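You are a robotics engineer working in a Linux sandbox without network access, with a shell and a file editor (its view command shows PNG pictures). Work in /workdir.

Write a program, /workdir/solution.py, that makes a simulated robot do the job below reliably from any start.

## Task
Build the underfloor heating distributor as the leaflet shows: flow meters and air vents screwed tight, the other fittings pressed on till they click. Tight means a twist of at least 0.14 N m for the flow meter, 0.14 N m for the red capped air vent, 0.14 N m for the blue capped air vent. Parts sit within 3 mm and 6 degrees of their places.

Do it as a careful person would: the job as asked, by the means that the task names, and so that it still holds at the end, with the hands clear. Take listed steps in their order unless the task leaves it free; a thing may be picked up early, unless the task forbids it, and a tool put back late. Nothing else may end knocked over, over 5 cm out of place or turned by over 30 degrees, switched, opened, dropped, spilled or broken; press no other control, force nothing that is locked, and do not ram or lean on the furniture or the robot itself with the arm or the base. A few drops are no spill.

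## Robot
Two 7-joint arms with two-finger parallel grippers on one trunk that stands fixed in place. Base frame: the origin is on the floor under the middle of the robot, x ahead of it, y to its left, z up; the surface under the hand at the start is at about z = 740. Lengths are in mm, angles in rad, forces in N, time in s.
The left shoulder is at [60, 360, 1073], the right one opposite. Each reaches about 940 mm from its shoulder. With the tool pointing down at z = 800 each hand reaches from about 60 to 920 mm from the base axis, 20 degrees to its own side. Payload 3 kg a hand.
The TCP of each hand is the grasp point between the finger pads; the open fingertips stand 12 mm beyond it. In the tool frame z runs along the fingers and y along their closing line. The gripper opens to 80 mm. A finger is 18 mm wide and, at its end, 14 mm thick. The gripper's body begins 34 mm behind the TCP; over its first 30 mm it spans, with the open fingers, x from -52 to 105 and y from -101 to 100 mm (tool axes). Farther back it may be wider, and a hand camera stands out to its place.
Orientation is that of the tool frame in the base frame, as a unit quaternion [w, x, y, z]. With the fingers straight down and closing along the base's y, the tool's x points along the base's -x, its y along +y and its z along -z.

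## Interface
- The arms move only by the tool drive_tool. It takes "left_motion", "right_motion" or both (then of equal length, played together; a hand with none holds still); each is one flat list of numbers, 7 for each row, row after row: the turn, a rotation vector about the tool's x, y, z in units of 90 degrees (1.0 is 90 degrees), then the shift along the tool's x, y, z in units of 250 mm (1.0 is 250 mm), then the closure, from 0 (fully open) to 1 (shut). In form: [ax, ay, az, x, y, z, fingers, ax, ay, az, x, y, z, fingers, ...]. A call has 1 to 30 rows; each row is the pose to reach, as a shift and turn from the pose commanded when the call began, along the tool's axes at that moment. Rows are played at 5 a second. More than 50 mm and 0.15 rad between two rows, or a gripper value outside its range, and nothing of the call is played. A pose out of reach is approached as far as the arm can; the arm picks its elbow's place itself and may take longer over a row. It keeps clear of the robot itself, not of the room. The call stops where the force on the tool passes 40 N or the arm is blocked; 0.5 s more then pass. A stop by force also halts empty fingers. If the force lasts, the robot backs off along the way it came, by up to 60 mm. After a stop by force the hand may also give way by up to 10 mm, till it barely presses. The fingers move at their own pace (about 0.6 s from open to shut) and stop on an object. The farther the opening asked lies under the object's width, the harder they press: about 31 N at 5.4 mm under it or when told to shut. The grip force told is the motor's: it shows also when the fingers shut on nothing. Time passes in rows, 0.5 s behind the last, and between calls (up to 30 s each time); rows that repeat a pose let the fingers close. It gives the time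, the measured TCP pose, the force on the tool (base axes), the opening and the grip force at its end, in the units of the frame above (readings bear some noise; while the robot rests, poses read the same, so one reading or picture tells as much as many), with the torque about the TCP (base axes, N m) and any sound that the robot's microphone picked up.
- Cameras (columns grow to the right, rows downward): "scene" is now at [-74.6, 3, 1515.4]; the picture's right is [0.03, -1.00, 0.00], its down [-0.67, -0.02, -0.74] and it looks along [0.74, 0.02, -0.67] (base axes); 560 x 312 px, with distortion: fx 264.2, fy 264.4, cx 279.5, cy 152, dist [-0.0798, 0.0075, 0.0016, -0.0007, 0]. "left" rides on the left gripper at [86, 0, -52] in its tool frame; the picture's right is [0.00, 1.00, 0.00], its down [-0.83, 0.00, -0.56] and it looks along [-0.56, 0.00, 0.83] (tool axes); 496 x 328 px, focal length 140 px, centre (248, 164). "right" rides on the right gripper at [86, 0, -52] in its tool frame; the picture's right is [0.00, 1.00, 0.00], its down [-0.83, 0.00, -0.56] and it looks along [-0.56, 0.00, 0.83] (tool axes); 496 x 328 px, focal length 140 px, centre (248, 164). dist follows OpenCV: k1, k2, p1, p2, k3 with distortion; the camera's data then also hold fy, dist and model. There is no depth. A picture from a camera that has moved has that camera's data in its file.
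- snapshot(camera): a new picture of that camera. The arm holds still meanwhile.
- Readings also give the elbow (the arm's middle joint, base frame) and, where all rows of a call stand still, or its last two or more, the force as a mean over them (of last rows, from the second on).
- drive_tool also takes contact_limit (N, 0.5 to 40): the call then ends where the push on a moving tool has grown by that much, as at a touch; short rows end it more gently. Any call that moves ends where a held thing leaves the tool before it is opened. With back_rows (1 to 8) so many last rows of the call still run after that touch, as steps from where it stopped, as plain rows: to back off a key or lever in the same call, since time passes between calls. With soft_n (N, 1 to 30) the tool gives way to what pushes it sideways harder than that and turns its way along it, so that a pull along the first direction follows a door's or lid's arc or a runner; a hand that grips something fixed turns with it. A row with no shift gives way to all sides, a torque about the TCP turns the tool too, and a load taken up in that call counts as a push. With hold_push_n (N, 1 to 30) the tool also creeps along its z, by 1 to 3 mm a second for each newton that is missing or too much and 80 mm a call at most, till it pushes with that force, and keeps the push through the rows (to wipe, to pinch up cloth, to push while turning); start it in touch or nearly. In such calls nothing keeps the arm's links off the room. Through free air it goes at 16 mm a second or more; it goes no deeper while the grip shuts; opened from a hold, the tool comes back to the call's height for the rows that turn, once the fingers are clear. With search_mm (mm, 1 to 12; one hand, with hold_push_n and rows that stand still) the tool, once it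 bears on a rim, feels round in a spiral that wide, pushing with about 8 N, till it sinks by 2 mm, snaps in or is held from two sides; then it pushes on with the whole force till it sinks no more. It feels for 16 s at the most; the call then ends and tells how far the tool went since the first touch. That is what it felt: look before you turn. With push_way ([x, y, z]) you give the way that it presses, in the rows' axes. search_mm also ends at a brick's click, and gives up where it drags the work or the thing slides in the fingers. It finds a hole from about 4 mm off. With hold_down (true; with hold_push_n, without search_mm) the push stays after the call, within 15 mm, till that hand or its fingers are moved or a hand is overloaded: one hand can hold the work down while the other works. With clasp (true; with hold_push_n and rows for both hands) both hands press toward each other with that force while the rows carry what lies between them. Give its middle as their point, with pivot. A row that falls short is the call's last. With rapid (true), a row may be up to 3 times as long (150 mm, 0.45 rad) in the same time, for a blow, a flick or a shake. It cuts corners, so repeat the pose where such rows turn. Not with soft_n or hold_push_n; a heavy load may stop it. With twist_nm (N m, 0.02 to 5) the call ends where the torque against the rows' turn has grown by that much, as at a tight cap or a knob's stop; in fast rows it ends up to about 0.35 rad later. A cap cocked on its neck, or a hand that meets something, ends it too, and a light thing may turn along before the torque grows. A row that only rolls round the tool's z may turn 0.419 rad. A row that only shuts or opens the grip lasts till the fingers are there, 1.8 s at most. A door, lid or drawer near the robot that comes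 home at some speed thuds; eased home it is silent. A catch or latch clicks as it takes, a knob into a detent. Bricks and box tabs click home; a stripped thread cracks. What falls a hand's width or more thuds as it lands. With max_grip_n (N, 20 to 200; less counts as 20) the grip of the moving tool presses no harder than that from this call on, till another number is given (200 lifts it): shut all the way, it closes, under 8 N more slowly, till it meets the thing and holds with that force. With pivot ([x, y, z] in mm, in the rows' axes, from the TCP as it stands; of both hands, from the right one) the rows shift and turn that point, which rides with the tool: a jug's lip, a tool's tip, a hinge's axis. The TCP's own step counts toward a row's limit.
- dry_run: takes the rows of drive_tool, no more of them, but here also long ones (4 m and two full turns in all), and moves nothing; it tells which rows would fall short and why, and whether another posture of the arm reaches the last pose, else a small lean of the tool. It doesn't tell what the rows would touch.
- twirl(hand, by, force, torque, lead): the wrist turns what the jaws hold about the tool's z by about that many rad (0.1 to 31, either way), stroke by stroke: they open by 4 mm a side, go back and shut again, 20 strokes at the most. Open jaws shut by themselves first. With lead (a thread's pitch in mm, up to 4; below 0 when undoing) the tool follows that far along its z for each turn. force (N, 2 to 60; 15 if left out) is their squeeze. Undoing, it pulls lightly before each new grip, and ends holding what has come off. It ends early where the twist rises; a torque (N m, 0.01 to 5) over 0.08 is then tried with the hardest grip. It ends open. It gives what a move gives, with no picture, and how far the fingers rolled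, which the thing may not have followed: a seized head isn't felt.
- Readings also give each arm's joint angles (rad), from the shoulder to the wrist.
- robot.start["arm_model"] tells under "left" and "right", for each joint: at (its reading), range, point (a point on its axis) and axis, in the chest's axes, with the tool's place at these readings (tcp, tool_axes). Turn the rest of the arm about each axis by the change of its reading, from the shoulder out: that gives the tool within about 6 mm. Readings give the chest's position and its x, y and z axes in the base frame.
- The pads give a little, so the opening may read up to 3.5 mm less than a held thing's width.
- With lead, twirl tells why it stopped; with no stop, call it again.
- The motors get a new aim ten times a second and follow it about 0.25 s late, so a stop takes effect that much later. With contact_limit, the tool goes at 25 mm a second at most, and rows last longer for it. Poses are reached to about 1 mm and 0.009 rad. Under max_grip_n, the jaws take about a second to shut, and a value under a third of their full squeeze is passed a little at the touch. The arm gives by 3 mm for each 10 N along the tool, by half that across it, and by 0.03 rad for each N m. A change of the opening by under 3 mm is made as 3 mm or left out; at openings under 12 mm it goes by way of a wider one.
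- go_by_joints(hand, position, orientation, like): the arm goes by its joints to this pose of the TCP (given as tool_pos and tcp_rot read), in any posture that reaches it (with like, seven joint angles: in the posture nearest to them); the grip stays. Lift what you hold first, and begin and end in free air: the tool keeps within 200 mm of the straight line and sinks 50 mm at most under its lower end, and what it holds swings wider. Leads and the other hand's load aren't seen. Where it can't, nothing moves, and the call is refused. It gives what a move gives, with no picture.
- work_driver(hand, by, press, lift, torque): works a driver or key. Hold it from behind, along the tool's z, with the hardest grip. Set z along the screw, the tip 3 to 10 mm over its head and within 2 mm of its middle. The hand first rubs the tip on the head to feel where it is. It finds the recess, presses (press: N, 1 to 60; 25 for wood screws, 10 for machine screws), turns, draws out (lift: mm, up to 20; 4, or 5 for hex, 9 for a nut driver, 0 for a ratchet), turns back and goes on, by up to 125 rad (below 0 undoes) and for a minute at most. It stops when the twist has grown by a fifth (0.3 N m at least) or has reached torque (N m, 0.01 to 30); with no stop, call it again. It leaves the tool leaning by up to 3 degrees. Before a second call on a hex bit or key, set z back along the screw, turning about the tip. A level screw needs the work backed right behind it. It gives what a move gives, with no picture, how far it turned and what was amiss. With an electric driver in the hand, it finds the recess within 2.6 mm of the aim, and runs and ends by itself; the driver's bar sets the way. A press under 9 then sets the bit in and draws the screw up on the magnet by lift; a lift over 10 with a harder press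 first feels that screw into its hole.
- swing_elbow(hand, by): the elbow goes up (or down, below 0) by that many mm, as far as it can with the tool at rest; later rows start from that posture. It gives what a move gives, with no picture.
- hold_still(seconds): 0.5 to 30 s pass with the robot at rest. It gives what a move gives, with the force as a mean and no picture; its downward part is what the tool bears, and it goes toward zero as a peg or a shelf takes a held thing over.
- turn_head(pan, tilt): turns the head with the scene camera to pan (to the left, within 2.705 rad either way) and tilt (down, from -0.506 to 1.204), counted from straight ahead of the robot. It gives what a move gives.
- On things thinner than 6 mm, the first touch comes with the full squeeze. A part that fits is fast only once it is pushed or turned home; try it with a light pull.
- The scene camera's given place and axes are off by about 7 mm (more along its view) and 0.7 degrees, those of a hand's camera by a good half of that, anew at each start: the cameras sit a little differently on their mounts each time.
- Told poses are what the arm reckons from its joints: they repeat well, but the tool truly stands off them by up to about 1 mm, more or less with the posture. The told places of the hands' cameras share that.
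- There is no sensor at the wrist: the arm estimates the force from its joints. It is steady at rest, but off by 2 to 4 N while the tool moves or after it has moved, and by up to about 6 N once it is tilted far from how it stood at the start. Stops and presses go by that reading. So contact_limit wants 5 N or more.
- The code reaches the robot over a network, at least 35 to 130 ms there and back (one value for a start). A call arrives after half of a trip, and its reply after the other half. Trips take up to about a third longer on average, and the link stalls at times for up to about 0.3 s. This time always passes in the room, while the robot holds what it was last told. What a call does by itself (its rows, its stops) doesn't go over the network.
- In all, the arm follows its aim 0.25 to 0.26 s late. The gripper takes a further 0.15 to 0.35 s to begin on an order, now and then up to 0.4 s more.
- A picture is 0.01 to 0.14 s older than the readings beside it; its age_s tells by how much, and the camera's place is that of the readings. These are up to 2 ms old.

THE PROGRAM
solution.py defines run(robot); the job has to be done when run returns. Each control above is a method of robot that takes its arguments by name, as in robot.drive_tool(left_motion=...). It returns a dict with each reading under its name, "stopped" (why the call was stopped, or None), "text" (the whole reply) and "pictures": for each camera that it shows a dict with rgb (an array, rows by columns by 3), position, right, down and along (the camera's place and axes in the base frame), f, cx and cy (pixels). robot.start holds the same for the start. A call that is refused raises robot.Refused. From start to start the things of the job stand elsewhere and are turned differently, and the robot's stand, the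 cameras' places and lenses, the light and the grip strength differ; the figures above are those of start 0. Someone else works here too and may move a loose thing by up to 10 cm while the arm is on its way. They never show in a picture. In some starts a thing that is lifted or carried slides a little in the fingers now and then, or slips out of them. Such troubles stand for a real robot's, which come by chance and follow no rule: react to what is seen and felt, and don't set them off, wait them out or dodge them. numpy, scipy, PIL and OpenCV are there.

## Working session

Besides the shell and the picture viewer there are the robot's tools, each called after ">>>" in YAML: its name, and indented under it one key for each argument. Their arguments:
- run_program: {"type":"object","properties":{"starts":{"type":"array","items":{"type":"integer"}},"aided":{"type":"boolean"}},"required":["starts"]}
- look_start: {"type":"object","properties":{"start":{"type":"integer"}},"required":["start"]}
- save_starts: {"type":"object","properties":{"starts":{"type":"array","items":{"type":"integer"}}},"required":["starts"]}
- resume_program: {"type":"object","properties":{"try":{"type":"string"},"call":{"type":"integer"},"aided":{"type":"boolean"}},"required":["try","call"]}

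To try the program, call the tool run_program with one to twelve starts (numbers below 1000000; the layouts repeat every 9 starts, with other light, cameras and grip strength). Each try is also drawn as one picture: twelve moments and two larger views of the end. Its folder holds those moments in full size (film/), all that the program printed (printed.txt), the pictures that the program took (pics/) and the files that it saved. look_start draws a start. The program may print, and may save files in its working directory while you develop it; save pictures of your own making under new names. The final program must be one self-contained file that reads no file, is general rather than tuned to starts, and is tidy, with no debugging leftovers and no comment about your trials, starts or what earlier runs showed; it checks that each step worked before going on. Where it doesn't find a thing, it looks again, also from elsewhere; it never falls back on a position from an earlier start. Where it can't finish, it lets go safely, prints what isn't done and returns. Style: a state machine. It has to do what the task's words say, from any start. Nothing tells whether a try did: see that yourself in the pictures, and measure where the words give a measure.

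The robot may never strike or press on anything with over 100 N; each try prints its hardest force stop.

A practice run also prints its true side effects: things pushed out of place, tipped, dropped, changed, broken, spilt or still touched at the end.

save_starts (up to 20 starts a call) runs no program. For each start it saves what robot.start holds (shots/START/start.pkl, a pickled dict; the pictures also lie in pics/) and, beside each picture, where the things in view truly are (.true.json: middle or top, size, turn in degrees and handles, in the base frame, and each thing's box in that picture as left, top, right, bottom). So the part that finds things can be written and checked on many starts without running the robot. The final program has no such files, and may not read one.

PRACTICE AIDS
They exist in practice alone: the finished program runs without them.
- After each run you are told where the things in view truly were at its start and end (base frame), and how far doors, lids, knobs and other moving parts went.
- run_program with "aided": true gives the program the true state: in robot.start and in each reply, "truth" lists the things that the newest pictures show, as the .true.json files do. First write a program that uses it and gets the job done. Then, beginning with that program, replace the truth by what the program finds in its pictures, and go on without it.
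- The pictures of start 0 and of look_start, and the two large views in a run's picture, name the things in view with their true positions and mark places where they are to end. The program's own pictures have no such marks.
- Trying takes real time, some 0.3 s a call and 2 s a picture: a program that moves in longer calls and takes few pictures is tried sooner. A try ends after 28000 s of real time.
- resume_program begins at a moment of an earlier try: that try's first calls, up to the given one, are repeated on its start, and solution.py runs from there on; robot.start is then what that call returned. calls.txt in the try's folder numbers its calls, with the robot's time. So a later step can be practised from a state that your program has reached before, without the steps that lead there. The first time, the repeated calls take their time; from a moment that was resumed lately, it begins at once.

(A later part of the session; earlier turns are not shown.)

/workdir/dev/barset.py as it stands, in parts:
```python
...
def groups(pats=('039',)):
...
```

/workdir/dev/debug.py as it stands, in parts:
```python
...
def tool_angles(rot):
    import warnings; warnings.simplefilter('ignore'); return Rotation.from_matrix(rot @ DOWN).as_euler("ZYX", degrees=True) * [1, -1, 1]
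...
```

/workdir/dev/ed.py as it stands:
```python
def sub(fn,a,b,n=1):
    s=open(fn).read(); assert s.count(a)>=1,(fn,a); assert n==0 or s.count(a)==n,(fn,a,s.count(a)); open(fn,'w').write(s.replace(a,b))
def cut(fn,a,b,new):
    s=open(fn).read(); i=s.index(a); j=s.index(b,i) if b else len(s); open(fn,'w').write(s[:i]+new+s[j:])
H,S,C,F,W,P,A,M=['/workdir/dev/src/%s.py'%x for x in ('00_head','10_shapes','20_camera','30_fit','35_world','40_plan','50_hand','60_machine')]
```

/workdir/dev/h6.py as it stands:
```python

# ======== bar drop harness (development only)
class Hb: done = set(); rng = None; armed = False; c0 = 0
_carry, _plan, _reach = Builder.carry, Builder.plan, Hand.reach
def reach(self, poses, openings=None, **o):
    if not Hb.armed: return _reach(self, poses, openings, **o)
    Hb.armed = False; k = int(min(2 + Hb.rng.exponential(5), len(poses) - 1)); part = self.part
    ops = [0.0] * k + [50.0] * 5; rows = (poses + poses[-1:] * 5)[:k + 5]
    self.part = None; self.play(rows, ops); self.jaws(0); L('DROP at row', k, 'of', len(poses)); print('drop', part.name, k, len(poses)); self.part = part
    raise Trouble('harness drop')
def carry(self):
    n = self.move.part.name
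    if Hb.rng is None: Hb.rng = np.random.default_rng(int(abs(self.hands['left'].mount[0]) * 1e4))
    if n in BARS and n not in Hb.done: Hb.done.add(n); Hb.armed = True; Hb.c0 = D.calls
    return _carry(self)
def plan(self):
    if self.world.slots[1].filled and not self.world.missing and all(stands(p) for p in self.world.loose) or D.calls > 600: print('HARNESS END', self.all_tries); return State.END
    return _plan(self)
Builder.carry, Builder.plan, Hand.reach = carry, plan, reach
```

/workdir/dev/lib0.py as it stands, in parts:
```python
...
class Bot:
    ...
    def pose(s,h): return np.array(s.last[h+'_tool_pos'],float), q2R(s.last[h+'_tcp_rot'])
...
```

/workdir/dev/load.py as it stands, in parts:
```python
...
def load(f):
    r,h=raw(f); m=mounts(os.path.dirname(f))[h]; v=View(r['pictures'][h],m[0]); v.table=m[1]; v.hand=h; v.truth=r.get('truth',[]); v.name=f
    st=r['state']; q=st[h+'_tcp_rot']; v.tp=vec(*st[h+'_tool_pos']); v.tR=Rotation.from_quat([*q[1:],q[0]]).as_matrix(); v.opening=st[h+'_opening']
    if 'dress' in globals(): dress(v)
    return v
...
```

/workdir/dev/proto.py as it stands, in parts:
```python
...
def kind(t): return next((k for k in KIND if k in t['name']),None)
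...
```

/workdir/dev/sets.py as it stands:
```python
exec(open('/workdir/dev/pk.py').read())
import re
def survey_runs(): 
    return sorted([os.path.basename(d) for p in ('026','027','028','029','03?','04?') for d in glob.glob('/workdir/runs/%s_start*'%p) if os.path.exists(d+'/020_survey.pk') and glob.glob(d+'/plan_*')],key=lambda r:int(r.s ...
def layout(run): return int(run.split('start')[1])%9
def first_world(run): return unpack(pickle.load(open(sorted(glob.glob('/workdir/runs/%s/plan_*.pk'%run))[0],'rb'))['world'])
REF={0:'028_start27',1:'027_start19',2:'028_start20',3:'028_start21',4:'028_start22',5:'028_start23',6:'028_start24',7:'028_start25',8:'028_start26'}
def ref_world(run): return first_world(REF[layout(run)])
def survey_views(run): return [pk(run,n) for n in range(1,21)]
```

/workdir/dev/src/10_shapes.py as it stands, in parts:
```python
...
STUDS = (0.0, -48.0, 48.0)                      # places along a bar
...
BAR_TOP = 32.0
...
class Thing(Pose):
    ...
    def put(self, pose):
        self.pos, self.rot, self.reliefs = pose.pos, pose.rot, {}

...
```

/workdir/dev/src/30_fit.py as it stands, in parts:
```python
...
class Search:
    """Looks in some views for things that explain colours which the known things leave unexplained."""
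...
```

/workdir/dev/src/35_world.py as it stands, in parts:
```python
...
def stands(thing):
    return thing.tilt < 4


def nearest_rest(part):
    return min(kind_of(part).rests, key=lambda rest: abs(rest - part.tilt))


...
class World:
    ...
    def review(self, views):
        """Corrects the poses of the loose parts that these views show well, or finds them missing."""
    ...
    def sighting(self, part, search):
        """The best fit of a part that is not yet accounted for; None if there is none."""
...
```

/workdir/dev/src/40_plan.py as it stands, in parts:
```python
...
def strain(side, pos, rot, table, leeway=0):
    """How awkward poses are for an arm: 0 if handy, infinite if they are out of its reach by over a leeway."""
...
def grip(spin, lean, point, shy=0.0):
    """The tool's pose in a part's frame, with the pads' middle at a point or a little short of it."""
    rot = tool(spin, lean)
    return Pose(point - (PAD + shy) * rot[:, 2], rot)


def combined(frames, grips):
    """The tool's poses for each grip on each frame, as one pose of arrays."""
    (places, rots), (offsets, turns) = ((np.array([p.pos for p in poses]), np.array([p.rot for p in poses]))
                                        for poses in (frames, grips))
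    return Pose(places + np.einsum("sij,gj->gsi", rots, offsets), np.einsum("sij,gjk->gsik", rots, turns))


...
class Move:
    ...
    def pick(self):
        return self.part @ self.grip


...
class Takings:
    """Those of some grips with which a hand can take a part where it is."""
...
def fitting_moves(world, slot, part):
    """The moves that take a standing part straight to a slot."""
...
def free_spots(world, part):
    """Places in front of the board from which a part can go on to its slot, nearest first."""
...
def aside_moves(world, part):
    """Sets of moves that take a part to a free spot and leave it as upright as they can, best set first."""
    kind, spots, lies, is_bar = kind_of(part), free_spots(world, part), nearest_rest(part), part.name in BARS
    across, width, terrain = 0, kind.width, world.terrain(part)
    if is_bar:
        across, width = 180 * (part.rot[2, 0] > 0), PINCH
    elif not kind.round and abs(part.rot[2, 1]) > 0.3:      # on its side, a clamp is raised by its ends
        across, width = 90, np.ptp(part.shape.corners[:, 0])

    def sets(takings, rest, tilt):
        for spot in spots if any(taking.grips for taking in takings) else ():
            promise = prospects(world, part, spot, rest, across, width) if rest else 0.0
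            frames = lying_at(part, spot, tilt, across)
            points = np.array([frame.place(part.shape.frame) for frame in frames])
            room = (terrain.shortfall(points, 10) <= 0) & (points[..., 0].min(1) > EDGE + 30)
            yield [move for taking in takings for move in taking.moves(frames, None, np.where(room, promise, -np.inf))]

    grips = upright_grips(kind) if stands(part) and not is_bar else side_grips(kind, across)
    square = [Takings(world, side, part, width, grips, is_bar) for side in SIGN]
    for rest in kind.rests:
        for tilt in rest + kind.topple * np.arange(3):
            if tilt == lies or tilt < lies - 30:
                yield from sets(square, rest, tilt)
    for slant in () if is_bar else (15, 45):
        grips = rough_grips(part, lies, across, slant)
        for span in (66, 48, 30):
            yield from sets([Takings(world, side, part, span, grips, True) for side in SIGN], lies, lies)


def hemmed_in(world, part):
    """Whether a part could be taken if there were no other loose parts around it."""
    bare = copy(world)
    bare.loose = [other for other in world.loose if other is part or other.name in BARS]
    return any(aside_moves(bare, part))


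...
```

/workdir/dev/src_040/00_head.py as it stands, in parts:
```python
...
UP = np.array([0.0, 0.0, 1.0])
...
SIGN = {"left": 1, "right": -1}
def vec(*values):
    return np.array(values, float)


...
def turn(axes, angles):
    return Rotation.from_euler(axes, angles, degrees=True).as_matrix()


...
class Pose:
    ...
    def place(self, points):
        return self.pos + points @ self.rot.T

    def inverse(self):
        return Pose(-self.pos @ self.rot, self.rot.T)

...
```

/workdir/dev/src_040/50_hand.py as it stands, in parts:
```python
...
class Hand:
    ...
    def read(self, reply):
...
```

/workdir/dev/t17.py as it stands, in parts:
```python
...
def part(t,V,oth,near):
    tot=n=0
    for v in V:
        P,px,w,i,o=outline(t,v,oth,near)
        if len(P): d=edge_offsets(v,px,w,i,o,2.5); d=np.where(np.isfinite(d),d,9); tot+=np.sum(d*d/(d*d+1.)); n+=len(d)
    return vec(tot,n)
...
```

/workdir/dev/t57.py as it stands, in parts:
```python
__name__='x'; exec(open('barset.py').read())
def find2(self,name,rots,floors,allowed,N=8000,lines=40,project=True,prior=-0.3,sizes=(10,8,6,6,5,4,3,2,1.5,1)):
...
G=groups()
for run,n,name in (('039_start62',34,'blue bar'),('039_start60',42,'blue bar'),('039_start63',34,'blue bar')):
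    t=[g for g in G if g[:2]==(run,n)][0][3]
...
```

```bash
cd /workdir/dev; cat > t58.py <<'E'
__name__='x'; exec(open('barset.py').read())
def P_(p): return '%s%s' % (p.pos.round(1), tool_angles(p.rot).round(1))
for run,n,name,t in groups(tuple(sys.argv[1:]) or ('039',)):
    vs=[pk(run,n+k) for k in range(3)]; w=vs[0].world; part=[p for p in w.missing if p.name==name][0]; t0=time.time()
    cache='/workdir/runs/%s/sight_%d.pk'%(run,n)
    if not os.path.exists(cache):
        f=w.sighting(part,Search(vs,w.things)); pickle.dump(f and (f.pose.pos,f.pose.rot),open(cache,'wb'))
    f=pickle.load(open(cache,'rb'))
    if not f: print(run,n,'not seen'); continue
    part.put(Pose(*f)); w.missing.remove(part); w.loose.append(part); w.review(vs); w.missing=[]
    slot=[s for s in w.slots if s.name==name][0]
    fm=fitting_moves(w,slot,part) if stands(part) else []
    am=next(filter(None,aside_moves(w,part)),[])
    out='%s %d %s | fit %d'%(run[-7:],n,T_(part),len(fm))
    if fm: m=max(fm,key=lambda m:m.score); out+=' %s %.1f %s'%(m.side,m.score,tool_angles(m.place.rot).round())
    out+=' | aside %d'%len(am)
    if am: m=max(am,key=lambda m:m.score); out+=' %s %.1f %s -> %s tilt %d'%(m.side,m.score,tool_angles(m.pick.rot).round(),tool_angles(m.place.rot).round(),(m.place@m.grip.inverse()).tilt)
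    else: out+=' spots %d hemmed %s'%(len(free_spots(w,part)),hemmed_in(w,part))
    print(out,flush=True)
E
time python3 t58.py
```

```text
start56 35 blue bar [ 853.3 -328.9  760.3] tilt 90.0 yaw 89.0 | fit 0 | aside 15 right 14.4 [-1. 10.  0.] -> [15. 10.  0.] tilt 90
start56 46 blue bar [ 498.2 -140.8  760.5] tilt 90.0 yaw 104.4 | fit 0 | aside 2 left 4.8 [-166.   -0.   -0.] -> [-165.  -90.    0.] tilt 0
start56 53 blue bar [ 505.3 -138.6  758.2] tilt 0.0 yaw 14.9 | fit 6 right 6.7 [ 90. -10.  -0.] | aside 287 right 8.0 [15. -0.  0.] -> [15. -0.  0.] tilt 0
start56 69 red bar [874.4 264.  760.2] tilt 90.0 yaw 82.6 | fit 0 | aside 9 left 6.4 [-7. 10. -0.] -> [-165.  -80.   -0.] tilt 0
start56 75 red bar [ 529.5 -102.6  760.3] tilt 90.0 yaw -74.6 | fit 0 | aside 38 right 7.1 [15. 30.  0.] -> [ 15. -60.   0.] tilt 0
start56 88 red bar [ 507.7 -107.4  758.2] tilt 0.0 yaw 14.8 | fit 1 right -1.3 [-90. -22.   0.] | aside 294 right 8.0 [15. -0.  0.] -> [15. -0.  0.] tilt 0
start57 37 blue bar [ 858.9 -219.3  760.3] tilt 90.0 yaw 90.8 | fit 0 | aside 8 right 13.9 [ 1. 15.  0.] -> [-15.  15.   0.] tilt 89
start58 37 blue bar [ 857.2 -316.8  762.5] tilt 90.0 yaw -99.5 | fit 0 | aside 8 right 6.6 [-10.   5.   2.] -> [-165.  -85.   -0.] tilt 0
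start58 54 blue bar [ 488.7 -116.7  760.2] tilt 90.0 yaw -104.6 | fit 0 | aside 3 right 5.0 [165.  -0.  -0.] -> [165. -90.   0.] tilt 0
start58 69 blue bar [ 509.5 -122.8  781.4] tilt 180.0 yaw -15.1 | fit 0 | aside 1 right 9.1 [165.  35.  -0.] -> [165. -55.  -0.] tilt 89
start59 31 blue bar [ 876.6 -323.4  760.1] tilt 90.0 yaw -98.9 | fit 0 | aside 0 spots 5 hemmed True
start59 49 blue bar [ 517.4 -201.8  760.1] tilt 90.0 yaw -104.8 | fit 0 | aside 44 right 6.9 [-15.  25.   0.] -> [  0. -65.  -0.] tilt 0
start59 56 blue bar [ 503.7 -197.2  758. ] tilt 0.0 yaw 0.3 | fit 6 right 6.5 [ 90. -10.   0.] | aside 176 right 8.0 [ 0. -0.  0.] -> [ 0. -0.  0.] tilt 0
start59 69 red bar [847.8 135.3 762.6] tilt 97.1 yaw -162.5 | fit 0 | aside 0 spots 5 hemmed False
start60 31 blue bar [ 882.2 -323.8  760.2] tilt 90.0 yaw -92.1 | fit 0 | aside 10 right 7.1 [-2. 25.  0.] -> [-15. -65.   0.] tilt 0
start60 42 blue bar [ 867.  -330.3  757.8] tilt 0.0 yaw 12.0 | fit 0 | aside 33 right 7.4 [12. 15.  0.] -> [ 0. 15.  0.] tilt 0
start60 48 blue bar [ 501.8 -198.6  757.8] tilt 0.0 yaw 0.0 | fit 6 right 6.5 [ 90. -10.  -0.] | aside 105 right 8.0 [ 0. -0.  0.] -> [ 0. -0.  0.] tilt 0
start60 63 red bar [929.6 232.1 765.8] tilt 0.0 yaw 0.0 | fit 0 | aside 13 left 5.7 [ 0. 35.  0.] -> [-15.  35.   0.] tilt 0
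start60 75 red bar [495.1 102.6 757.8] tilt 0.0 yaw -14.5 | fit 1 left -0.0 [ 90. -22.   0.] | aside 187 left 8.0 [-14.  -0.   0.] -> [-15.  -0.   0.] tilt 0
start61 34 blue bar [ 860.1 -316.1  760.8] tilt 90.0 yaw 90.6 | fit 0 | aside 18 right 14.2 [ 0. 15.  1.] -> [-15.  15.   0.] tilt 90
start62 34 blue bar [ 798.4 -189.9  827. ] tilt 126.1 yaw 155.6 | fit 0 | aside 4 right 11.4 [ 4. -9. 23.] -> [-15.  30.   0.] tilt 90
start63 34 blue bar [ 855.5 -313.2  773.7] tilt 130.2 yaw 166.8 | fit 0 | aside 0 spots 5 hemmed True
start63 44 blue bar [ 522.9 -169.6  759.9] tilt 90.0 yaw -91.9 | fit 0 | aside 21 right 6.9 [-2. 30.  0.] -> [  0. -60.   0.] tilt 0
start64 39 blue bar [ 811.8 -335.3  781.2] tilt 180.0 yaw -174.1 | fit 0 | aside 39 right 17.8 [6. 0. 0.] -> [ 0. -0.  0.] tilt 179
start64 61 blue bar [ 808.3 -334.4  781.2] tilt 180.0 yaw -173.9 | fit 0 | aside 36 right 17.8 [6. 0. 0.] -> [ 0. -0.  0.] tilt 179
real	2m50.859s
user	4m18.980s
sys	0m5.284s
```

```bash
cd /workdir/dev; python3 - <<'E'
from ed import *
sub(P,'''    for slant in () if is_bar else (15, 45):
''','''    if is_bar:                  # taken across its waist, a bar can only be moved
        rolled = Pose(BAR_TOP / 2 * UP, turn("y", lies if across else -lies))
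        grips = [rolled @ grip(spin, lean, vec(0, STUDS[2] / 2, 0)) for lean in range(-20, 21, 5) for spin in (90, -90)]
        yield from sets([Takings(world, side, part, kind.width, grips) for side in SIGN], lies, lies)
    for slant in () if is_bar else (15, 45):
''')
E
cat > t59.py <<'E'
__name__='x'; exec(open('barset.py').read())
for run,n,name in (('039_start59',69,'red bar'),('039_start59',31,'blue bar'),('039_start63',34,'blue bar'),('039_start56',35,'blue bar'),('039_start56',69,'red bar')):
    vs=[pk(run,n+k) for k in range(3)]; w=vs[0].world; part=[p for p in w.missing if p.name==name][0]
    part.put(Pose(*pickle.load(open('/workdir/runs/%s/sight_%d.pk'%(run,n),'rb')))); w.missing.remove(part); w.loose.append(part); w.review(vs); w.missing=[]
    lies=nearest_rest(part); across=180*(part.rot[2,0]>0)
    rolled = Pose(BAR_TOP / 2 * UP, turn("y", lies if across else -lies))
    grips = [rolled @ grip(spin, lean, vec(0, STUDS[2] / 2, 0)) for lean in range(-20, 21, 5) for spin in (90, -90)]
    print(run,n,T_(part),across,[len(Takings(w,s,part,32,grips).grips) for s in SIGN], tool_angles((part@grips[8]).rot))
    for s in SIGN:
        p=combined([part],grips); print('  ',s,strain(s,p.pos,p.rot,w.table)[:,0])
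    am=[m for ms in aside_moves(w,part) for m in ms if not m.rough] if n==69 else []
    if am: m=max(am,key=lambda m:m.score); print(len(am),m.side,m.score,tool_angles(m.pick.rot).round(),m.place.pos,tool_angles(m.place.rot).round(),(m.place@m.grip.inverse()).tilt)
E
python3 t59.py
```

```text
039_start59 69 red bar [847.8 135.3 762.6] tilt 97.1 yaw -162.5 0 [0, 0] [110.15   0.33   7.09]
   left [inf inf inf inf inf inf inf inf inf inf inf inf inf inf inf inf inf inf]
   right [inf inf inf inf inf inf inf inf inf inf inf inf inf inf inf inf inf inf]
039_start59 31 blue bar [ 876.6 -323.4  760.1] tilt 90.0 yaw -98.9 180 [0, 0] [81.07  0.05  0.  ]
   left [inf inf inf inf inf inf inf inf inf inf inf inf inf inf inf inf inf inf]
   right [inf inf inf inf inf inf inf inf inf inf inf inf inf inf inf inf inf inf]
039_start63 34 blue bar [ 855.5 -313.2  773.7] tilt 130.2 yaw 166.8 180 [0, 0] [ 77.01  -0.14 -40.25]
   left [inf inf inf inf inf inf inf inf inf inf inf inf inf inf inf inf inf inf]
   right [0.   0.12 0.   0.37 0.   2.15 0.    inf 0.    inf 0.    inf 0.17  inf 0.45  inf 2.79  inf]
039_start56 35 blue bar [ 853.3 -328.9  760.3] tilt 90.0 yaw 89.0 0 [0, 0] [89.    0.07  0.  ]
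   left [inf inf inf inf inf inf inf inf inf inf inf inf inf inf inf inf inf inf]
   right [inf inf inf inf inf inf inf inf inf inf inf inf inf inf inf inf inf inf]
039_start56 69 red bar [874.4 264.  760.2] tilt 90.0 yaw 82.6 180 [0, 0] [82.6 -0.   0. ]
   left [inf inf inf inf inf inf inf inf inf inf inf inf inf inf inf inf inf inf]
   right [inf inf inf inf inf inf inf inf inf inf inf inf inf inf inf inf inf inf]
```

```bash
cd /workdir/dev; python3 - <<'E'
from ed import *
cut(P,"    if is_bar:                  # taken across its waist","    for slant in () if is_bar","")
E
cat > build.sh <<'E'
#!/bin/bash
# usage: build.sh [final] | build.sh [extra dev files...]
cd /workdir/dev
if [ "$1" = final ]; then cat src/*.py > ../solution.py; else
  cat debug.py "$@" > ../devpart.py
  { cat src/*.py; echo; echo 'exec(open("/workdir/devpart.py").read())'; } > ../solution.py
fi
python3 -m py_compile ../solution.py && wc -l ../solution.py
E
./build.sh h6.py; awk 'length>120' src/*.py
```

```text
1979 ../solution.py
```

>>> run_program:
  starts: [65,66,67,68,69,70,71,72,73]
  aided: true

```text
start 65: the program ran to its end; ended at 454 s after 210 calls; force stops 0; side effects: none; picture: runs/041_start65/film.png
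truly, at the start (base frame, mm): red banded manifold bar middle [930.0, 259.0, 778.0], turned -90.0 degrees; blue banded manifold bar middle [930.0, -266.0, 778.0], turned -90.0 degrees; bar clamp middle [560.0, 254.0, 747.0], turned -105.0 degrees; bar clamp middle [564.0, 329.0, 747.0], turned -60.0 degrees; bar clamp middle [689.0, -292.0, 747.0], turned -74.0 degrees; bar clamp middle [631.0, -473.0, 747.0], turned -113.0 degrees; flow meter middle [835.0, 139.0, 769.0], turned -78.0 degrees; flow meter middle [849.0, 244.0, 769.0], turned -121.0 degrees; flow meter middle [848.0, 378.0, 769.0], turned -58.0 degrees; valve actuator middle [828.0, -186.0, 765.0], turned -123.0 degrees; valve actuator middle [738.0, -198.0, 765.0], turned -87.0 degrees; valve actuator middle [858.0, -429.0, 765.0], turned -69.0 degrees; red capped air vent middle [755.0, 198.0, 764.0], turned -126.0 degrees; blue capped air vent middle [650.0, -233.0, 764.0], turned -88.0 degrees; red dial thermometer middle [800.0, 320.0, 751.0], turned -81.0 degrees; blue dial thermometer middle [795.0, -262.0, 751.0], turned -126.0 degrees
truly, at the end (base frame, mm): red banded manifold bar middle [806.0, -2.0, 820.0], turned -90.0 degrees; blue banded manifold bar middle [710.0, -2.0, 792.0], turned -90.0 degrees; bar clamp middle [560.0, 254.0, 747.0], turned -105.0 degrees; bar clamp middle [564.0, 329.0, 747.0], turned -60.0 degrees; bar clamp middle [689.0, -292.0, 747.0], turned -74.0 degrees; bar clamp middle [631.0, -473.0, 747.0], turned -113.0 degrees; flow meter middle [584.0, 126.0, 769.0], turned -75.0 degrees; flow meter middle [582.0, 36.0, 769.0], turned -127.0 degrees; flow meter middle [750.0, 370.0, 769.0], turned -60.0 degrees; valve actuator middle [583.0, -144.0, 765.0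], turned -131.0 degrees; valve actuator middle [738.0, -198.0, 765.0], turned -87.0 degrees; valve actuator middle [858.0, -429.0, 765.0], turned -69.0 degrees; red capped air vent middle [755.0, 198.0, 764.0], turned -126.0 degrees; blue capped air vent middle [650.0, -233.0, 764.0], turned -88.0 degrees; red dial thermometer middle [799.0, 320.0, 751.0], turned -81.0 degrees; blue dial thermometer middle [795.0, -262.0, 751.0], turned -126.0 degrees
drop blue bar 10 21
CARRY: harness drop
drop red bar 4 19
CARRY: harness drop
HARNESS END 13
Not fitted: clamp, clamp, clamp, clamp, flow meter, flow meter, flow meter, actuator, actuator, actuator, blue vent, red vent, red thermometer, blue thermometer, red wheel, blue wheel.
robot 454 s, real 543 s, 210 calls, 74 pictures

start 66: the program ran to its end; ended at 664 s after 367 calls; force stops 0; side effects: none; picture: runs/041_start66/film.png
truly, at the start (base frame, mm): red banded manifold bar middle [930.0, 358.0, 778.0], turned -90.0 degrees; blue banded manifold bar middle [930.0, -167.0, 778.0], turned -90.0 degrees; bar clamp middle [603.0, 346.0, 747.0], turned -96.0 degrees; bar clamp middle [620.0, 509.0, 747.0], turned -128.0 degrees; bar clamp middle [670.0, -271.0, 747.0], turned -117.0 degrees; bar clamp middle [586.0, -233.0, 747.0], turned -111.0 degrees; flow meter middle [779.0, 283.0, 769.0], turned -128.0 degrees; flow meter middle [859.0, 424.0, 769.0], turned -93.0 degrees; flow meter middle [857.0, 493.0, 769.0], turned -92.0 degrees; valve actuator middle [824.0, -140.0, 765.0], turned -105.0 degrees; valve actuator middle [764.0, -112.0, 765.0], turned -85.0 degrees; valve actuator middle [833.0, -207.0, 765.0], turned -116.0 degrees; red capped air vent middle [822.0, 215.0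, 764.0], turned -112.0 degrees; blue capped air vent middle [692.0, -182.0, 764.0], turned -65.0 degrees; red dial thermometer middle [700.0, 392.0, 751.0], turned -84.0 degrees; blue dial thermometer middle [758.0, -223.0, 751.0], turned -123.0 degrees
truly, at the end (base frame, mm): red banded manifold bar middle [930.0, 358.0, 778.0], turned -90.0 degrees; blue banded manifold bar middle [504.0, -76.0, 760.0], turned -105.0 degrees; bar clamp middle [603.0, 346.0, 747.0], turned -96.0 degrees; bar clamp middle [620.0, 509.0, 747.0], turned -128.0 degrees; bar clamp middle [670.0, -271.0, 747.0], turned -117.0 degrees; bar clamp middle [595.0, -234.0, 747.0], turned -112.0 degrees; flow meter middle [583.0, 255.0, 769.0], turned -122.0 degrees; flow meter middle [859.0, 424.0, 769.0], turned -93.0 degrees; flow meter middle [857.0, 493.0, 769.0], turned -92.0 degrees; valve actuator middle [586.0, -45.0, 765.0], turned -112.0 degrees; valve actuator middle [764.0, -112.0, 765.0], turned -85.0 degrees; valve actuator middle [590.0, -132.0, 765.0], turned -121.0 degrees; red capped air vent middle [584.0, 164.0, 764.0], turned -54.0 degrees; blue capped air vent middle [692.0, -182.0, 764.0], turned -65.0 degrees; red dial thermometer middle [700.0, 392.0, 751.0], turned -84.0 degrees; blue dial thermometer middle [758.0, -223.0, 751.0], turned -123.0 degrees
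drop blue bar 2 21
CARRY: harness drop
CARRY: the blue bar slipped out of the fingers
Giving up: too many tries have failed.
Not fitted: blue bar, red bar, clamp, clamp, clamp, clamp, flow meter, flow meter, flow meter, actuator, actuator, actuator, blue vent, red vent, red thermometer, blue thermometer, red wheel, blue wheel.
robot 664 s, real 740 s, 367 calls, 108 pictures

start 67: the program ran to its end; ended at 611 s after 273 calls; force stops 1, the hardest at 40 N; side effects: none; picture: runs/041_start67/film.png
truly, at the start (base frame, mm): red banded manifold bar middle [930.0, 258.0, 778.0], turned -90.0 degrees; blue banded manifold bar middle [930.0, -267.0, 778.0], turned -90.0 degrees; bar clamp middle [693.0, 241.0, 747.0], turned -122.0 degrees; bar clamp middle [655.0, 434.0, 747.0], turned -52.0 degrees; bar clamp middle [579.0, -348.0, 747.0], turned -97.0 degrees; bar clamp middle [748.0, -493.0, 747.0], turned -92.0 degrees; flow meter middle [774.0, 130.0, 769.0], turned -94.0 degrees; flow meter middle [799.0, 226.0, 769.0], turned -103.0 degrees; flow meter middle [836.0, 350.0, 769.0], turned -71.0 degrees; valve actuator middle [775.0, -258.0, 765.0], turned -103.0 degrees; valve actuator middle [839.0, -257.0, 765.0], turned -92.0 degrees; valve actuator middle [860.0, -363.0, 765.0], turned -75.0 degrees; red capped air vent middle [718.0, 168.0, 764.0], turned -60.0 degrees; blue capped air vent middle [753.0, -177.0, 764.0], turned -114.0 degrees; red dial thermometer middle [705.0, 305.0, 751.0], turned -86.0 degrees; blue dial thermometer middle [698.0, -322.0, 751.0], turned -120.0 degrees
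truly, at the end (base frame, mm): red banded manifold bar middle [806.0, -3.0, 820.0], turned -90.0 degrees; blue banded manifold bar middle [710.0, -3.0, 792.0], turned -90.0 degrees; bar clamp middle [693.0, 241.0, 747.0], turned -122.0 degrees; bar clamp middle [655.0, 434.0, 747.0], turned -52.0 degrees; bar clamp middle [579.0, -348.0, 747.0], turned -97.0 degrees; bar clamp middle [748.0, -493.0, 747.0], turned -92.0 degrees; flow meter middle [584.0, 36.0, 769.0], turned -89.0 degrees; flow meter middle [799.0, 226.0, 769.0], turned -103.0 degrees; flow meter middle [836.0, 350.0, 769.0], turned -71.0 degrees; valve actuator middle [775.0, -258.0, 765.0], turned -103.0 degrees; valve actuator middle [585.0, -84.0, 765.0], turned -99.0 degrees; valve actuator middle [860.0, -363.0, 765.0], turned -75.0 degrees; red capped air vent middle [510.0, -239.0, 764.0], turned -156.0 degrees; blue capped air vent middle [585.0, -173.0, 764.0], turned -127.0 degrees; red dial thermometer middle [705.0, 305.0, 751.0], turned -86.0 degrees; blue dial thermometer middle [698.0, -322.0, 751.0], turned -120.0 degrees
drop blue bar 20 21
CARRY: harness drop
drop red bar 7 19
CARRY: harness drop
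HARNESS END 18
Not fitted: clamp, clamp, clamp, clamp, flow meter, flow meter, flow meter, actuator, actuator, actuator, blue vent, red vent, red thermometer, blue thermometer, red wheel, blue wheel.
robot 611 s, real 876 s, 273 calls, 96 pictures

start 68: the program ran to its end; ended at 801 s after 465 calls; force stops 0; side effects: none; picture: runs/041_start68/film.png
truly, at the start (base frame, mm): red banded manifold bar middle [930.0, 259.0, 778.0], turned -90.0 degrees; blue banded manifold bar middle [930.0, -266.0, 778.0], turned -90.0 degrees; bar clamp middle [742.0, 325.0, 747.0], turned -109.0 degrees; bar clamp middle [566.0, 419.0, 747.0], turned -61.0 degrees; bar clamp middle [783.0, -399.0, 747.0], turned -89.0 degrees; bar clamp middle [701.0, -395.0, 747.0], turned -80.0 degrees; flow meter middle [789.0, 253.0, 769.0], turned -107.0 degrees; flow meter middle [730.0, 264.0, 769.0], turned -115.0 degrees; flow meter middle [844.0, 387.0, 769.0], turned -98.0 degrees; valve actuator middle [825.0, -208.0, 765.0], turned -83.0 degrees; valve actuator middle [856.0, -295.0, 765.0], turned -77.0 degrees; valve actuator middle [849.0, -357.0, 765.0], turned -98.0 degrees; red capped air vent middle [770.0, 170.0, 764.0], turned -123.0 degrees; blue capped air vent middle [702.0, -276.0, 764.0], turned -104.0 degrees; red dial thermometer middle [824.0, 323.0, 751.0], turned -114.0 degrees; blue dial thermometer middle [639.0, -331.0, 751.0], turned -110.0 degrees
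truly, at the end (base frame, mm): red banded manifold bar middle [806.0, -1.0, 820.0], turned -90.0 degrees; blue banded manifold bar middle [710.0, -1.0, 792.0], turned -90.0 degrees; bar clamp middle [740.0, 321.0, 747.0], turned -118.0 degrees; bar clamp middle [566.0, 419.0, 747.0], turned -61.0 degrees; bar clamp middle [769.0, -397.0, 747.0], turned -91.0 degrees; bar clamp middle [701.0, -395.0, 747.0], turned -80.0 degrees; flow meter middle [720.0, 205.0, 769.0], turned -121.0 degrees; flow meter middle [656.0, 207.0, 769.0], turned -103.0 degrees; flow meter middle [583.0, 334.0, 769.0], turned 113.0 degrees; valve actuator middle [583.0, -146.0, 765.0], turned -82.0 degrees; valve actuator middle [584.0, -234.0, 765.0], turned -74.0 degrees; valve actuator middle [561.0, -415.0, 765.0], turned -6.0 degrees; red capped air vent middle [503.0, -266.0, 764.0], turned 112.0 degrees; blue capped air vent middle [702.0, -276.0, 764.0], turned -104.0 degrees; red dial thermometer middle [824.0, 323.0, 751.0], turned -114.0 degrees; blue dial thermometer middle [627.0, -327.0, 751.0], turned -115.0 degrees
drop blue bar 4 21
CARRY: harness drop
CARRY: the actuator slipped out of the fingers
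drop red bar 6 19
CARRY: harness drop
HARNESS END 36
Not fitted: clamp, clamp, clamp, clamp, flow meter, flow meter, flow meter, actuator, actuator, actuator, blue vent, red vent, red thermometer, blue thermometer, red wheel, blue wheel.
robot 801 s, real 890 s, 465 calls, 137 pictures

start 69: the program ran to its end; ended at 678 s after 377 calls; force stops 0; side effects: none; picture: runs/041_start69/film.png
truly, at the start (base frame, mm): red banded manifold bar middle [930.0, 258.0, 778.0], turned -90.0 degrees; blue banded manifold bar middle [930.0, -267.0, 778.0], turned -90.0 degrees; bar clamp middle [764.0, 291.0, 747.0], turned -62.0 degrees; bar clamp middle [582.0, 432.0, 747.0], turned -127.0 degrees; bar clamp middle [580.0, -295.0, 747.0], turned -69.0 degrees; bar clamp middle [578.0, -406.0, 747.0], turned -124.0 degrees; flow meter middle [767.0, 219.0, 769.0], turned -110.0 degrees; flow meter middle [858.0, 240.0, 769.0], turned -117.0 degrees; flow meter middle [834.0, 345.0, 769.0], turned -95.0 degrees; valve actuator middle [845.0, -200.0, 765.0], turned -102.0 degrees; valve actuator middle [851.0, -265.0, 765.0], turned -65.0 degrees; valve actuator middle [845.0, -428.0, 765.0], turned -97.0 degrees; red capped air vent middle [638.0, 108.0, 764.0], turned -112.0 degrees; blue capped air vent middle [686.0, -231.0, 764.0], turned -82.0 degrees; red dial thermometer middle [683.0, 310.0, 751.0], turned -118.0 degrees; blue dial thermometer middle [801.0, -346.0, 751.0], turned -85.0 degrees
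truly, at the end (base frame, mm): red banded manifold bar middle [930.0, 258.0, 778.0], turned -90.0 degrees; blue banded manifold bar middle [504.0, -174.0, 760.0], turned -105.0 degrees; bar clamp middle [764.0, 291.0, 747.0], turned -62.0 degrees; bar clamp middle [582.0, 432.0, 747.0], turned -127.0 degrees; bar clamp middle [580.0, -295.0, 747.0], turned -69.0 degrees; bar clamp middle [578.0, -406.0, 747.0], turned -124.0 degrees; flow meter middle [767.0, 219.0, 769.0], turned -110.0 degrees; flow meter middle [858.0, 240.0, 769.0], turned -117.0 degrees; flow meter middle [834.0, 345.0, 769.0], turned -95.0 degrees; valve actuator middle [688.0, -192.0, 765.0], turned -28.0 degrees; valve actuator middle [584.0, -205.0, 765.0], turned -72.0 degrees; valve actuator middle [760.0, -533.0, 759.0], turned -88.0 degrees; red capped air vent middle [638.0, 108.0, 764.0], turned -112.0 degrees; blue capped air vent middle [686.0, -231.0, 764.0], turned -82.0 degrees; red dial thermometer middle [683.0, 310.0, 751.0], turned -118.0 degrees; blue dial thermometer middle [801.0, -346.0, 751.0], turned -85.0 degrees
drop blue bar 5 21
CARRY: harness drop
Giving up: too many tries have failed.
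Not fitted: blue bar, red bar, clamp, clamp, clamp, clamp, flow meter, flow meter, flow meter, actuator, actuator, actuator, blue vent, red vent, red thermometer, blue thermometer, red wheel, blue wheel.
robot 678 s, real 867 s, 377 calls, 116 pictures

start 70: the program ran to its end; ended at 804 s after 442 calls; force stops 0; side effects: none; picture: runs/041_start70/film.png
truly, at the start (base frame, mm): red banded manifold bar middle [930.0, 258.0, 778.0], turned -90.0 degrees; blue banded manifold bar middle [930.0, -267.0, 778.0], turned -90.0 degrees; bar clamp middle [678.0, 255.0, 747.0], turned -105.0 degrees; bar clamp middle [561.0, 316.0, 747.0], turned -100.0 degrees; bar clamp middle [664.0, -356.0, 747.0], turned -87.0 degrees; bar clamp middle [692.0, -464.0, 747.0], turned -107.0 degrees; flow meter middle [785.0, 197.0, 769.0], turned -87.0 degrees; flow meter middle [839.0, 266.0, 769.0], turned -88.0 degrees; flow meter middle [837.0, 429.0, 769.0], turned -113.0 degrees; valve actuator middle [832.0, -167.0, 765.0], turned -94.0 degrees; valve actuator middle [732.0, -240.0, 765.0], turned -126.0 degrees; valve actuator middle [844.0, -259.0, 765.0], turned -117.0 degrees; red capped air vent middle [726.0, 188.0, 764.0], turned -122.0 degrees; blue capped air vent middle [662.0, -228.0, 764.0], turned -115.0 degrees; red dial thermometer middle [781.0, 316.0, 751.0], turned -105.0 degrees; blue dial thermometer middle [777.0, -330.0, 751.0], turned -106.0 degrees
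truly, at the end (base frame, mm): red banded manifold bar middle [806.0, -2.0, 820.0], turned -90.0 degrees; blue banded manifold bar middle [710.0, -2.0, 792.0], turned -90.0 degrees; bar clamp middle [678.0, 255.0, 747.0], turned -105.0 degrees; bar clamp middle [561.0, 316.0, 747.0], turned -100.0 degrees; bar clamp middle [664.0, -356.0, 747.0], turned -87.0 degrees; bar clamp middle [692.0, -464.0, 747.0], turned -107.0 degrees; flow meter middle [503.0, -176.0, 769.0], turned 158.0 degrees; flow meter middle [583.0, 214.0, 769.0], turned -82.0 degrees; flow meter middle [582.0, 424.0, 769.0], turned -98.0 degrees; valve actuator middle [584.0, -145.0, 765.0], turned -107.0 degrees; valve actuator middle [732.0, -240.0, 765.0], turned -126.0 degrees; valve actuator middle [584.0, -265.0, 765.0], turned -123.0 degrees; red capped air vent middle [582.0, 123.0, 764.0], turned -120.0 degrees; blue capped air vent middle [662.0, -228.0, 764.0], turned -115.0 degrees; red dial thermometer middle [765.0, 322.0, 751.0], turned -112.0 degrees; blue dial thermometer middle [777.0, -330.0, 751.0], turned -106.0 degrees
drop blue bar 2 21
CARRY: harness drop
drop red bar 5 19
CARRY: harness drop
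CARRY: the red bar slipped out of the fingers
CARRY: the red bar slipped out of the fingers
CARRY: the red bar slipped out of the fingers
CARRY: the red bar slipped out of the fingers
LAY: the right hand was stopped on its way
RECOVER: the right arm falls short
HARNESS END 41
Not fitted: clamp, clamp, clamp, clamp, flow meter, flow meter, flow meter, actuator, actuator, actuator, blue vent, red vent, red thermometer, blue thermometer, red wheel, blue wheel.
robot 804 s, real 883 s, 442 calls, 135 pictures

start 71: the program ran to its end; ended at 799 s after 290 calls; force stops 1, the hardest at 40 N; side effects: none; picture: runs/041_start71/film.png
truly, at the start (base frame, mm): red banded manifold bar middle [930.0, 259.0, 778.0], turned -90.0 degrees; blue banded manifold bar middle [930.0, -266.0, 778.0], turned -90.0 degrees; bar clamp middle [569.0, 225.0, 747.0], turned -102.0 degrees; bar clamp middle [817.0, 460.0, 747.0], turned -93.0 degrees; bar clamp middle [568.0, -323.0, 747.0], turned -70.0 degrees; bar clamp middle [653.0, -423.0, 747.0], turned -96.0 degrees; flow meter middle [818.0, 161.0, 769.0], turned -94.0 degrees; flow meter middle [835.0, 232.0, 769.0], turned -86.0 degrees; flow meter middle [847.0, 401.0, 769.0], turned -98.0 degrees; valve actuator middle [787.0, -183.0, 765.0], turned -91.0 degrees; valve actuator middle [815.0, -255.0, 765.0], turned -72.0 degrees; valve actuator middle [837.0, -432.0, 765.0], turned -69.0 degrees; red capped air vent middle [734.0, 199.0, 764.0], turned -97.0 degrees; blue capped air vent middle [693.0, -243.0, 764.0], turned -90.0 degrees; red dial thermometer middle [853.0, 289.0, 751.0], turned -61.0 degrees; blue dial thermometer middle [772.0, -330.0, 751.0], turned -102.0 degrees
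truly, at the end (base frame, mm): red banded manifold bar middle [930.0, 259.0, 778.0], turned -90.0 degrees; blue banded manifold bar middle [742.0, -193.0, 765.0], turned -161.0 degrees; bar clamp middle [569.0, 225.0, 747.0], turned -102.0 degrees; bar clamp middle [817.0, 460.0, 747.0], turned -93.0 degrees; bar clamp middle [568.0, -323.0, 747.0], turned -70.0 degrees; bar clamp middle [653.0, -423.0, 747.0], turned -96.0 degrees; flow meter middle [582.0, 126.0, 769.0], turned -90.0 degrees; flow meter middle [835.0, 232.0, 769.0], turned -86.0 degrees; flow meter middle [847.0, 401.0, 769.0], turned -98.0 degrees; valve actuator middle [584.0, -145.0, 765.0], turned -92.0 degrees; valve actuator middle [546.0, -158.0, 765.0], turned -102.0 degrees; valve actuator middle [837.0, -432.0, 765.0], turned -69.0 degrees; red capped air vent middle [689.0, 235.0, 764.0], turned -84.0 degrees; blue capped air vent middle [710.0, -285.0, 764.0], turned -92.0 degrees; red dial thermometer middle [853.0, 289.0, 751.0], turned -61.0 degrees; blue dial thermometer middle [503.0, -267.0, 751.0], turned 167.0 degrees
drop blue bar 11 22
CARRY: harness drop
LAY: the blue bar is not to be made out between the fingers
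RECOVER: the blue bar slipped out of the fingers
PICK: the fingers met something on their way to the blue thermometer
Giving up: no way to take the blue bar to its place.
Not fitted: blue bar, red bar, clamp, clamp, clamp, clamp, flow meter, flow meter, flow meter, actuator, actuator, actuator, blue vent, red vent, red thermometer, blue thermometer, red wheel, blue wheel.
robot 799 s, real 1040 s, 290 calls, 108 pictures

start 72: the program ran to its end; ended at 549 s after 304 calls; force stops 0; side effects: none; picture: runs/041_start72/film.png
truly, at the start (base frame, mm): red banded manifold bar middle [930.0, 258.0, 778.0], turned -90.0 degrees; blue banded manifold bar middle [930.0, -267.0, 778.0], turned -90.0 degrees; bar clamp middle [566.0, 288.0, 747.0], turned -123.0 degrees; bar clamp middle [606.0, 342.0, 747.0], turned -94.0 degrees; bar clamp middle [598.0, -376.0, 747.0], turned -52.0 degrees; bar clamp middle [744.0, -388.0, 747.0], turned -95.0 degrees; flow meter middle [729.0, 214.0, 769.0], turned -76.0 degrees; flow meter middle [835.0, 234.0, 769.0], turned -120.0 degrees; flow meter middle [856.0, 337.0, 769.0], turned -126.0 degrees; valve actuator middle [847.0, -238.0, 765.0], turned -81.0 degrees; valve actuator middle [746.0, -205.0, 765.0], turned -112.0 degrees; valve actuator middle [857.0, -348.0, 765.0], turned -60.0 degrees; red capped air vent middle [764.0, 160.0, 764.0], turned -65.0 degrees; blue capped air vent middle [833.0, -167.0, 764.0], turned -117.0 degrees; red dial thermometer middle [730.0, 291.0, 751.0], turned -97.0 degrees; blue dial thermometer middle [734.0, -290.0, 751.0], turned -63.0 degrees
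truly, at the end (base frame, mm): red banded manifold bar middle [806.0, -3.0, 820.0], turned -90.0 degrees; blue banded manifold bar middle [710.0, -1.0, 792.0], turned -90.0 degrees; bar clamp middle [566.0, 288.0, 747.0], turned -123.0 degrees; bar clamp middle [606.0, 342.0, 747.0], turned -94.0 degrees; bar clamp middle [598.0, -376.0, 747.0], turned -52.0 degrees; bar clamp middle [744.0, -388.0, 747.0], turned -95.0 degrees; flow meter middle [729.0, 214.0, 769.0], turned -76.0 degrees; flow meter middle [582.0, 34.0, 769.0], turned -114.0 degrees; valve actuator middle [583.0, -265.0, 765.0], turned -86.0 degrees; valve actuator middle [746.0, -205.0, 765.0], turned -112.0 degrees; valve actuator middle [796.0, -351.0, 765.0], turned -75.0 degrees; red capped air vent middle [583.0, 125.0, 764.0], turned -68.0 degrees; blue capped air vent middle [583.0, -174.0, 764.0], turned -137.0 degrees; red dial thermometer middle [728.0, 290.0, 751.0], turned -90.0 degrees; blue dial thermometer middle [734.0, -290.0, 751.0], turned -63.0 degrees; red handwheel middle [672.0, -310.0, 751.0], turned -92.0 degrees
drop blue bar 2 21
CARRY: harness drop
drop red bar 3 19
CARRY: harness drop
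HARNESS END 20
Not fitted: clamp, clamp, clamp, clamp, flow meter, flow meter, flow meter, actuator, actuator, actuator, blue vent, red vent, red thermometer, blue thermometer, red wheel, blue wheel.
robot 548 s, real 633 s, 304 calls, 93 pictures

start 73: the program ran to its end; ended at 670 s after 347 calls; force stops 1, the hardest at 40 N; side effects: none; picture: runs/041_start73/film.png
truly, at the start (base frame, mm): red banded manifold bar middle [930.0, 258.0, 778.0], turned -90.0 degrees; blue banded manifold bar middle [930.0, -267.0, 778.0], turned -90.0 degrees; bar clamp middle [681.0, 322.0, 747.0], turned -118.0 degrees; bar clamp middle [687.0, 383.0, 747.0], turned -119.0 degrees; bar clamp middle [598.0, -257.0, 747.0], turned -86.0 degrees; bar clamp middle [596.0, -377.0, 747.0], turned -115.0 degrees; flow meter middle [724.0, 259.0, 769.0], turned -112.0 degrees; flow meter middle [860.0, 299.0, 769.0], turned -88.0 degrees; flow meter middle [841.0, 362.0, 769.0], turned -109.0 degrees; valve actuator middle [754.0, -202.0, 765.0], turned -108.0 degrees; valve actuator middle [839.0, -314.0, 765.0], turned -112.0 degrees; valve actuator middle [843.0, -381.0, 765.0], turned -66.0 degrees; red capped air vent middle [841.0, 179.0, 764.0], turned -54.0 degrees; blue capped air vent middle [676.0, -242.0, 764.0], turned -112.0 degrees; red dial thermometer middle [759.0, 330.0, 751.0], turned -90.0 degrees; blue dial thermometer middle [664.0, -300.0, 751.0], turned -83.0 degrees
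truly, at the end (base frame, mm): red banded manifold bar middle [806.0, -2.0, 820.0], turned -90.0 degrees; blue banded manifold bar middle [710.0, -1.0, 792.0], turned -90.0 degrees; bar clamp middle [681.0, 322.0, 747.0], turned -118.0 degrees; bar clamp middle [687.0, 383.0, 747.0], turned -119.0 degrees; bar clamp middle [634.0, -249.0, 747.0], turned -84.0 degrees; bar clamp middle [689.0, -417.0, 747.0], turned -101.0 degrees; flow meter middle [724.0, 259.0, 769.0], turned -112.0 degrees; flow meter middle [584.0, 244.0, 769.0], turned -87.0 degrees; flow meter middle [585.0, 335.0, 769.0], turned -104.0 degrees; valve actuator middle [754.0, -202.0, 765.0], turned -108.0 degrees; valve actuator middle [636.0, -159.0, 765.0], turned -129.0 degrees; valve actuator middle [758.0, -358.0, 765.0], turned -111.0 degrees; red capped air vent middle [584.0, 123.0, 764.0], turned -53.0 degrees; blue capped air vent middle [677.0, -242.0, 764.0], turned -112.0 degrees; red dial thermometer middle [759.0, 330.0, 751.0], turned -90.0 degrees; blue dial thermometer middle [664.0, -300.0, 751.0], turned -83.0 degrees
drop blue bar 3 21
CARRY: harness drop
LAY: the blue bar is not to be made out between the fingers
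RECOVER: the blue bar slipped out of the fingers
drop red bar 2 19
CARRY: harness drop
CARRY: the red bar slipped out of the fingers
HARNESS END 29
Not fitted: clamp, clamp, clamp, clamp, flow meter, flow meter, flow meter, actuator, actuator, actuator, blue vent, red vent, red thermometer, blue thermometer, red wheel, blue wheel.
robot 670 s, real 721 s, 347 calls, 111 pictures
```

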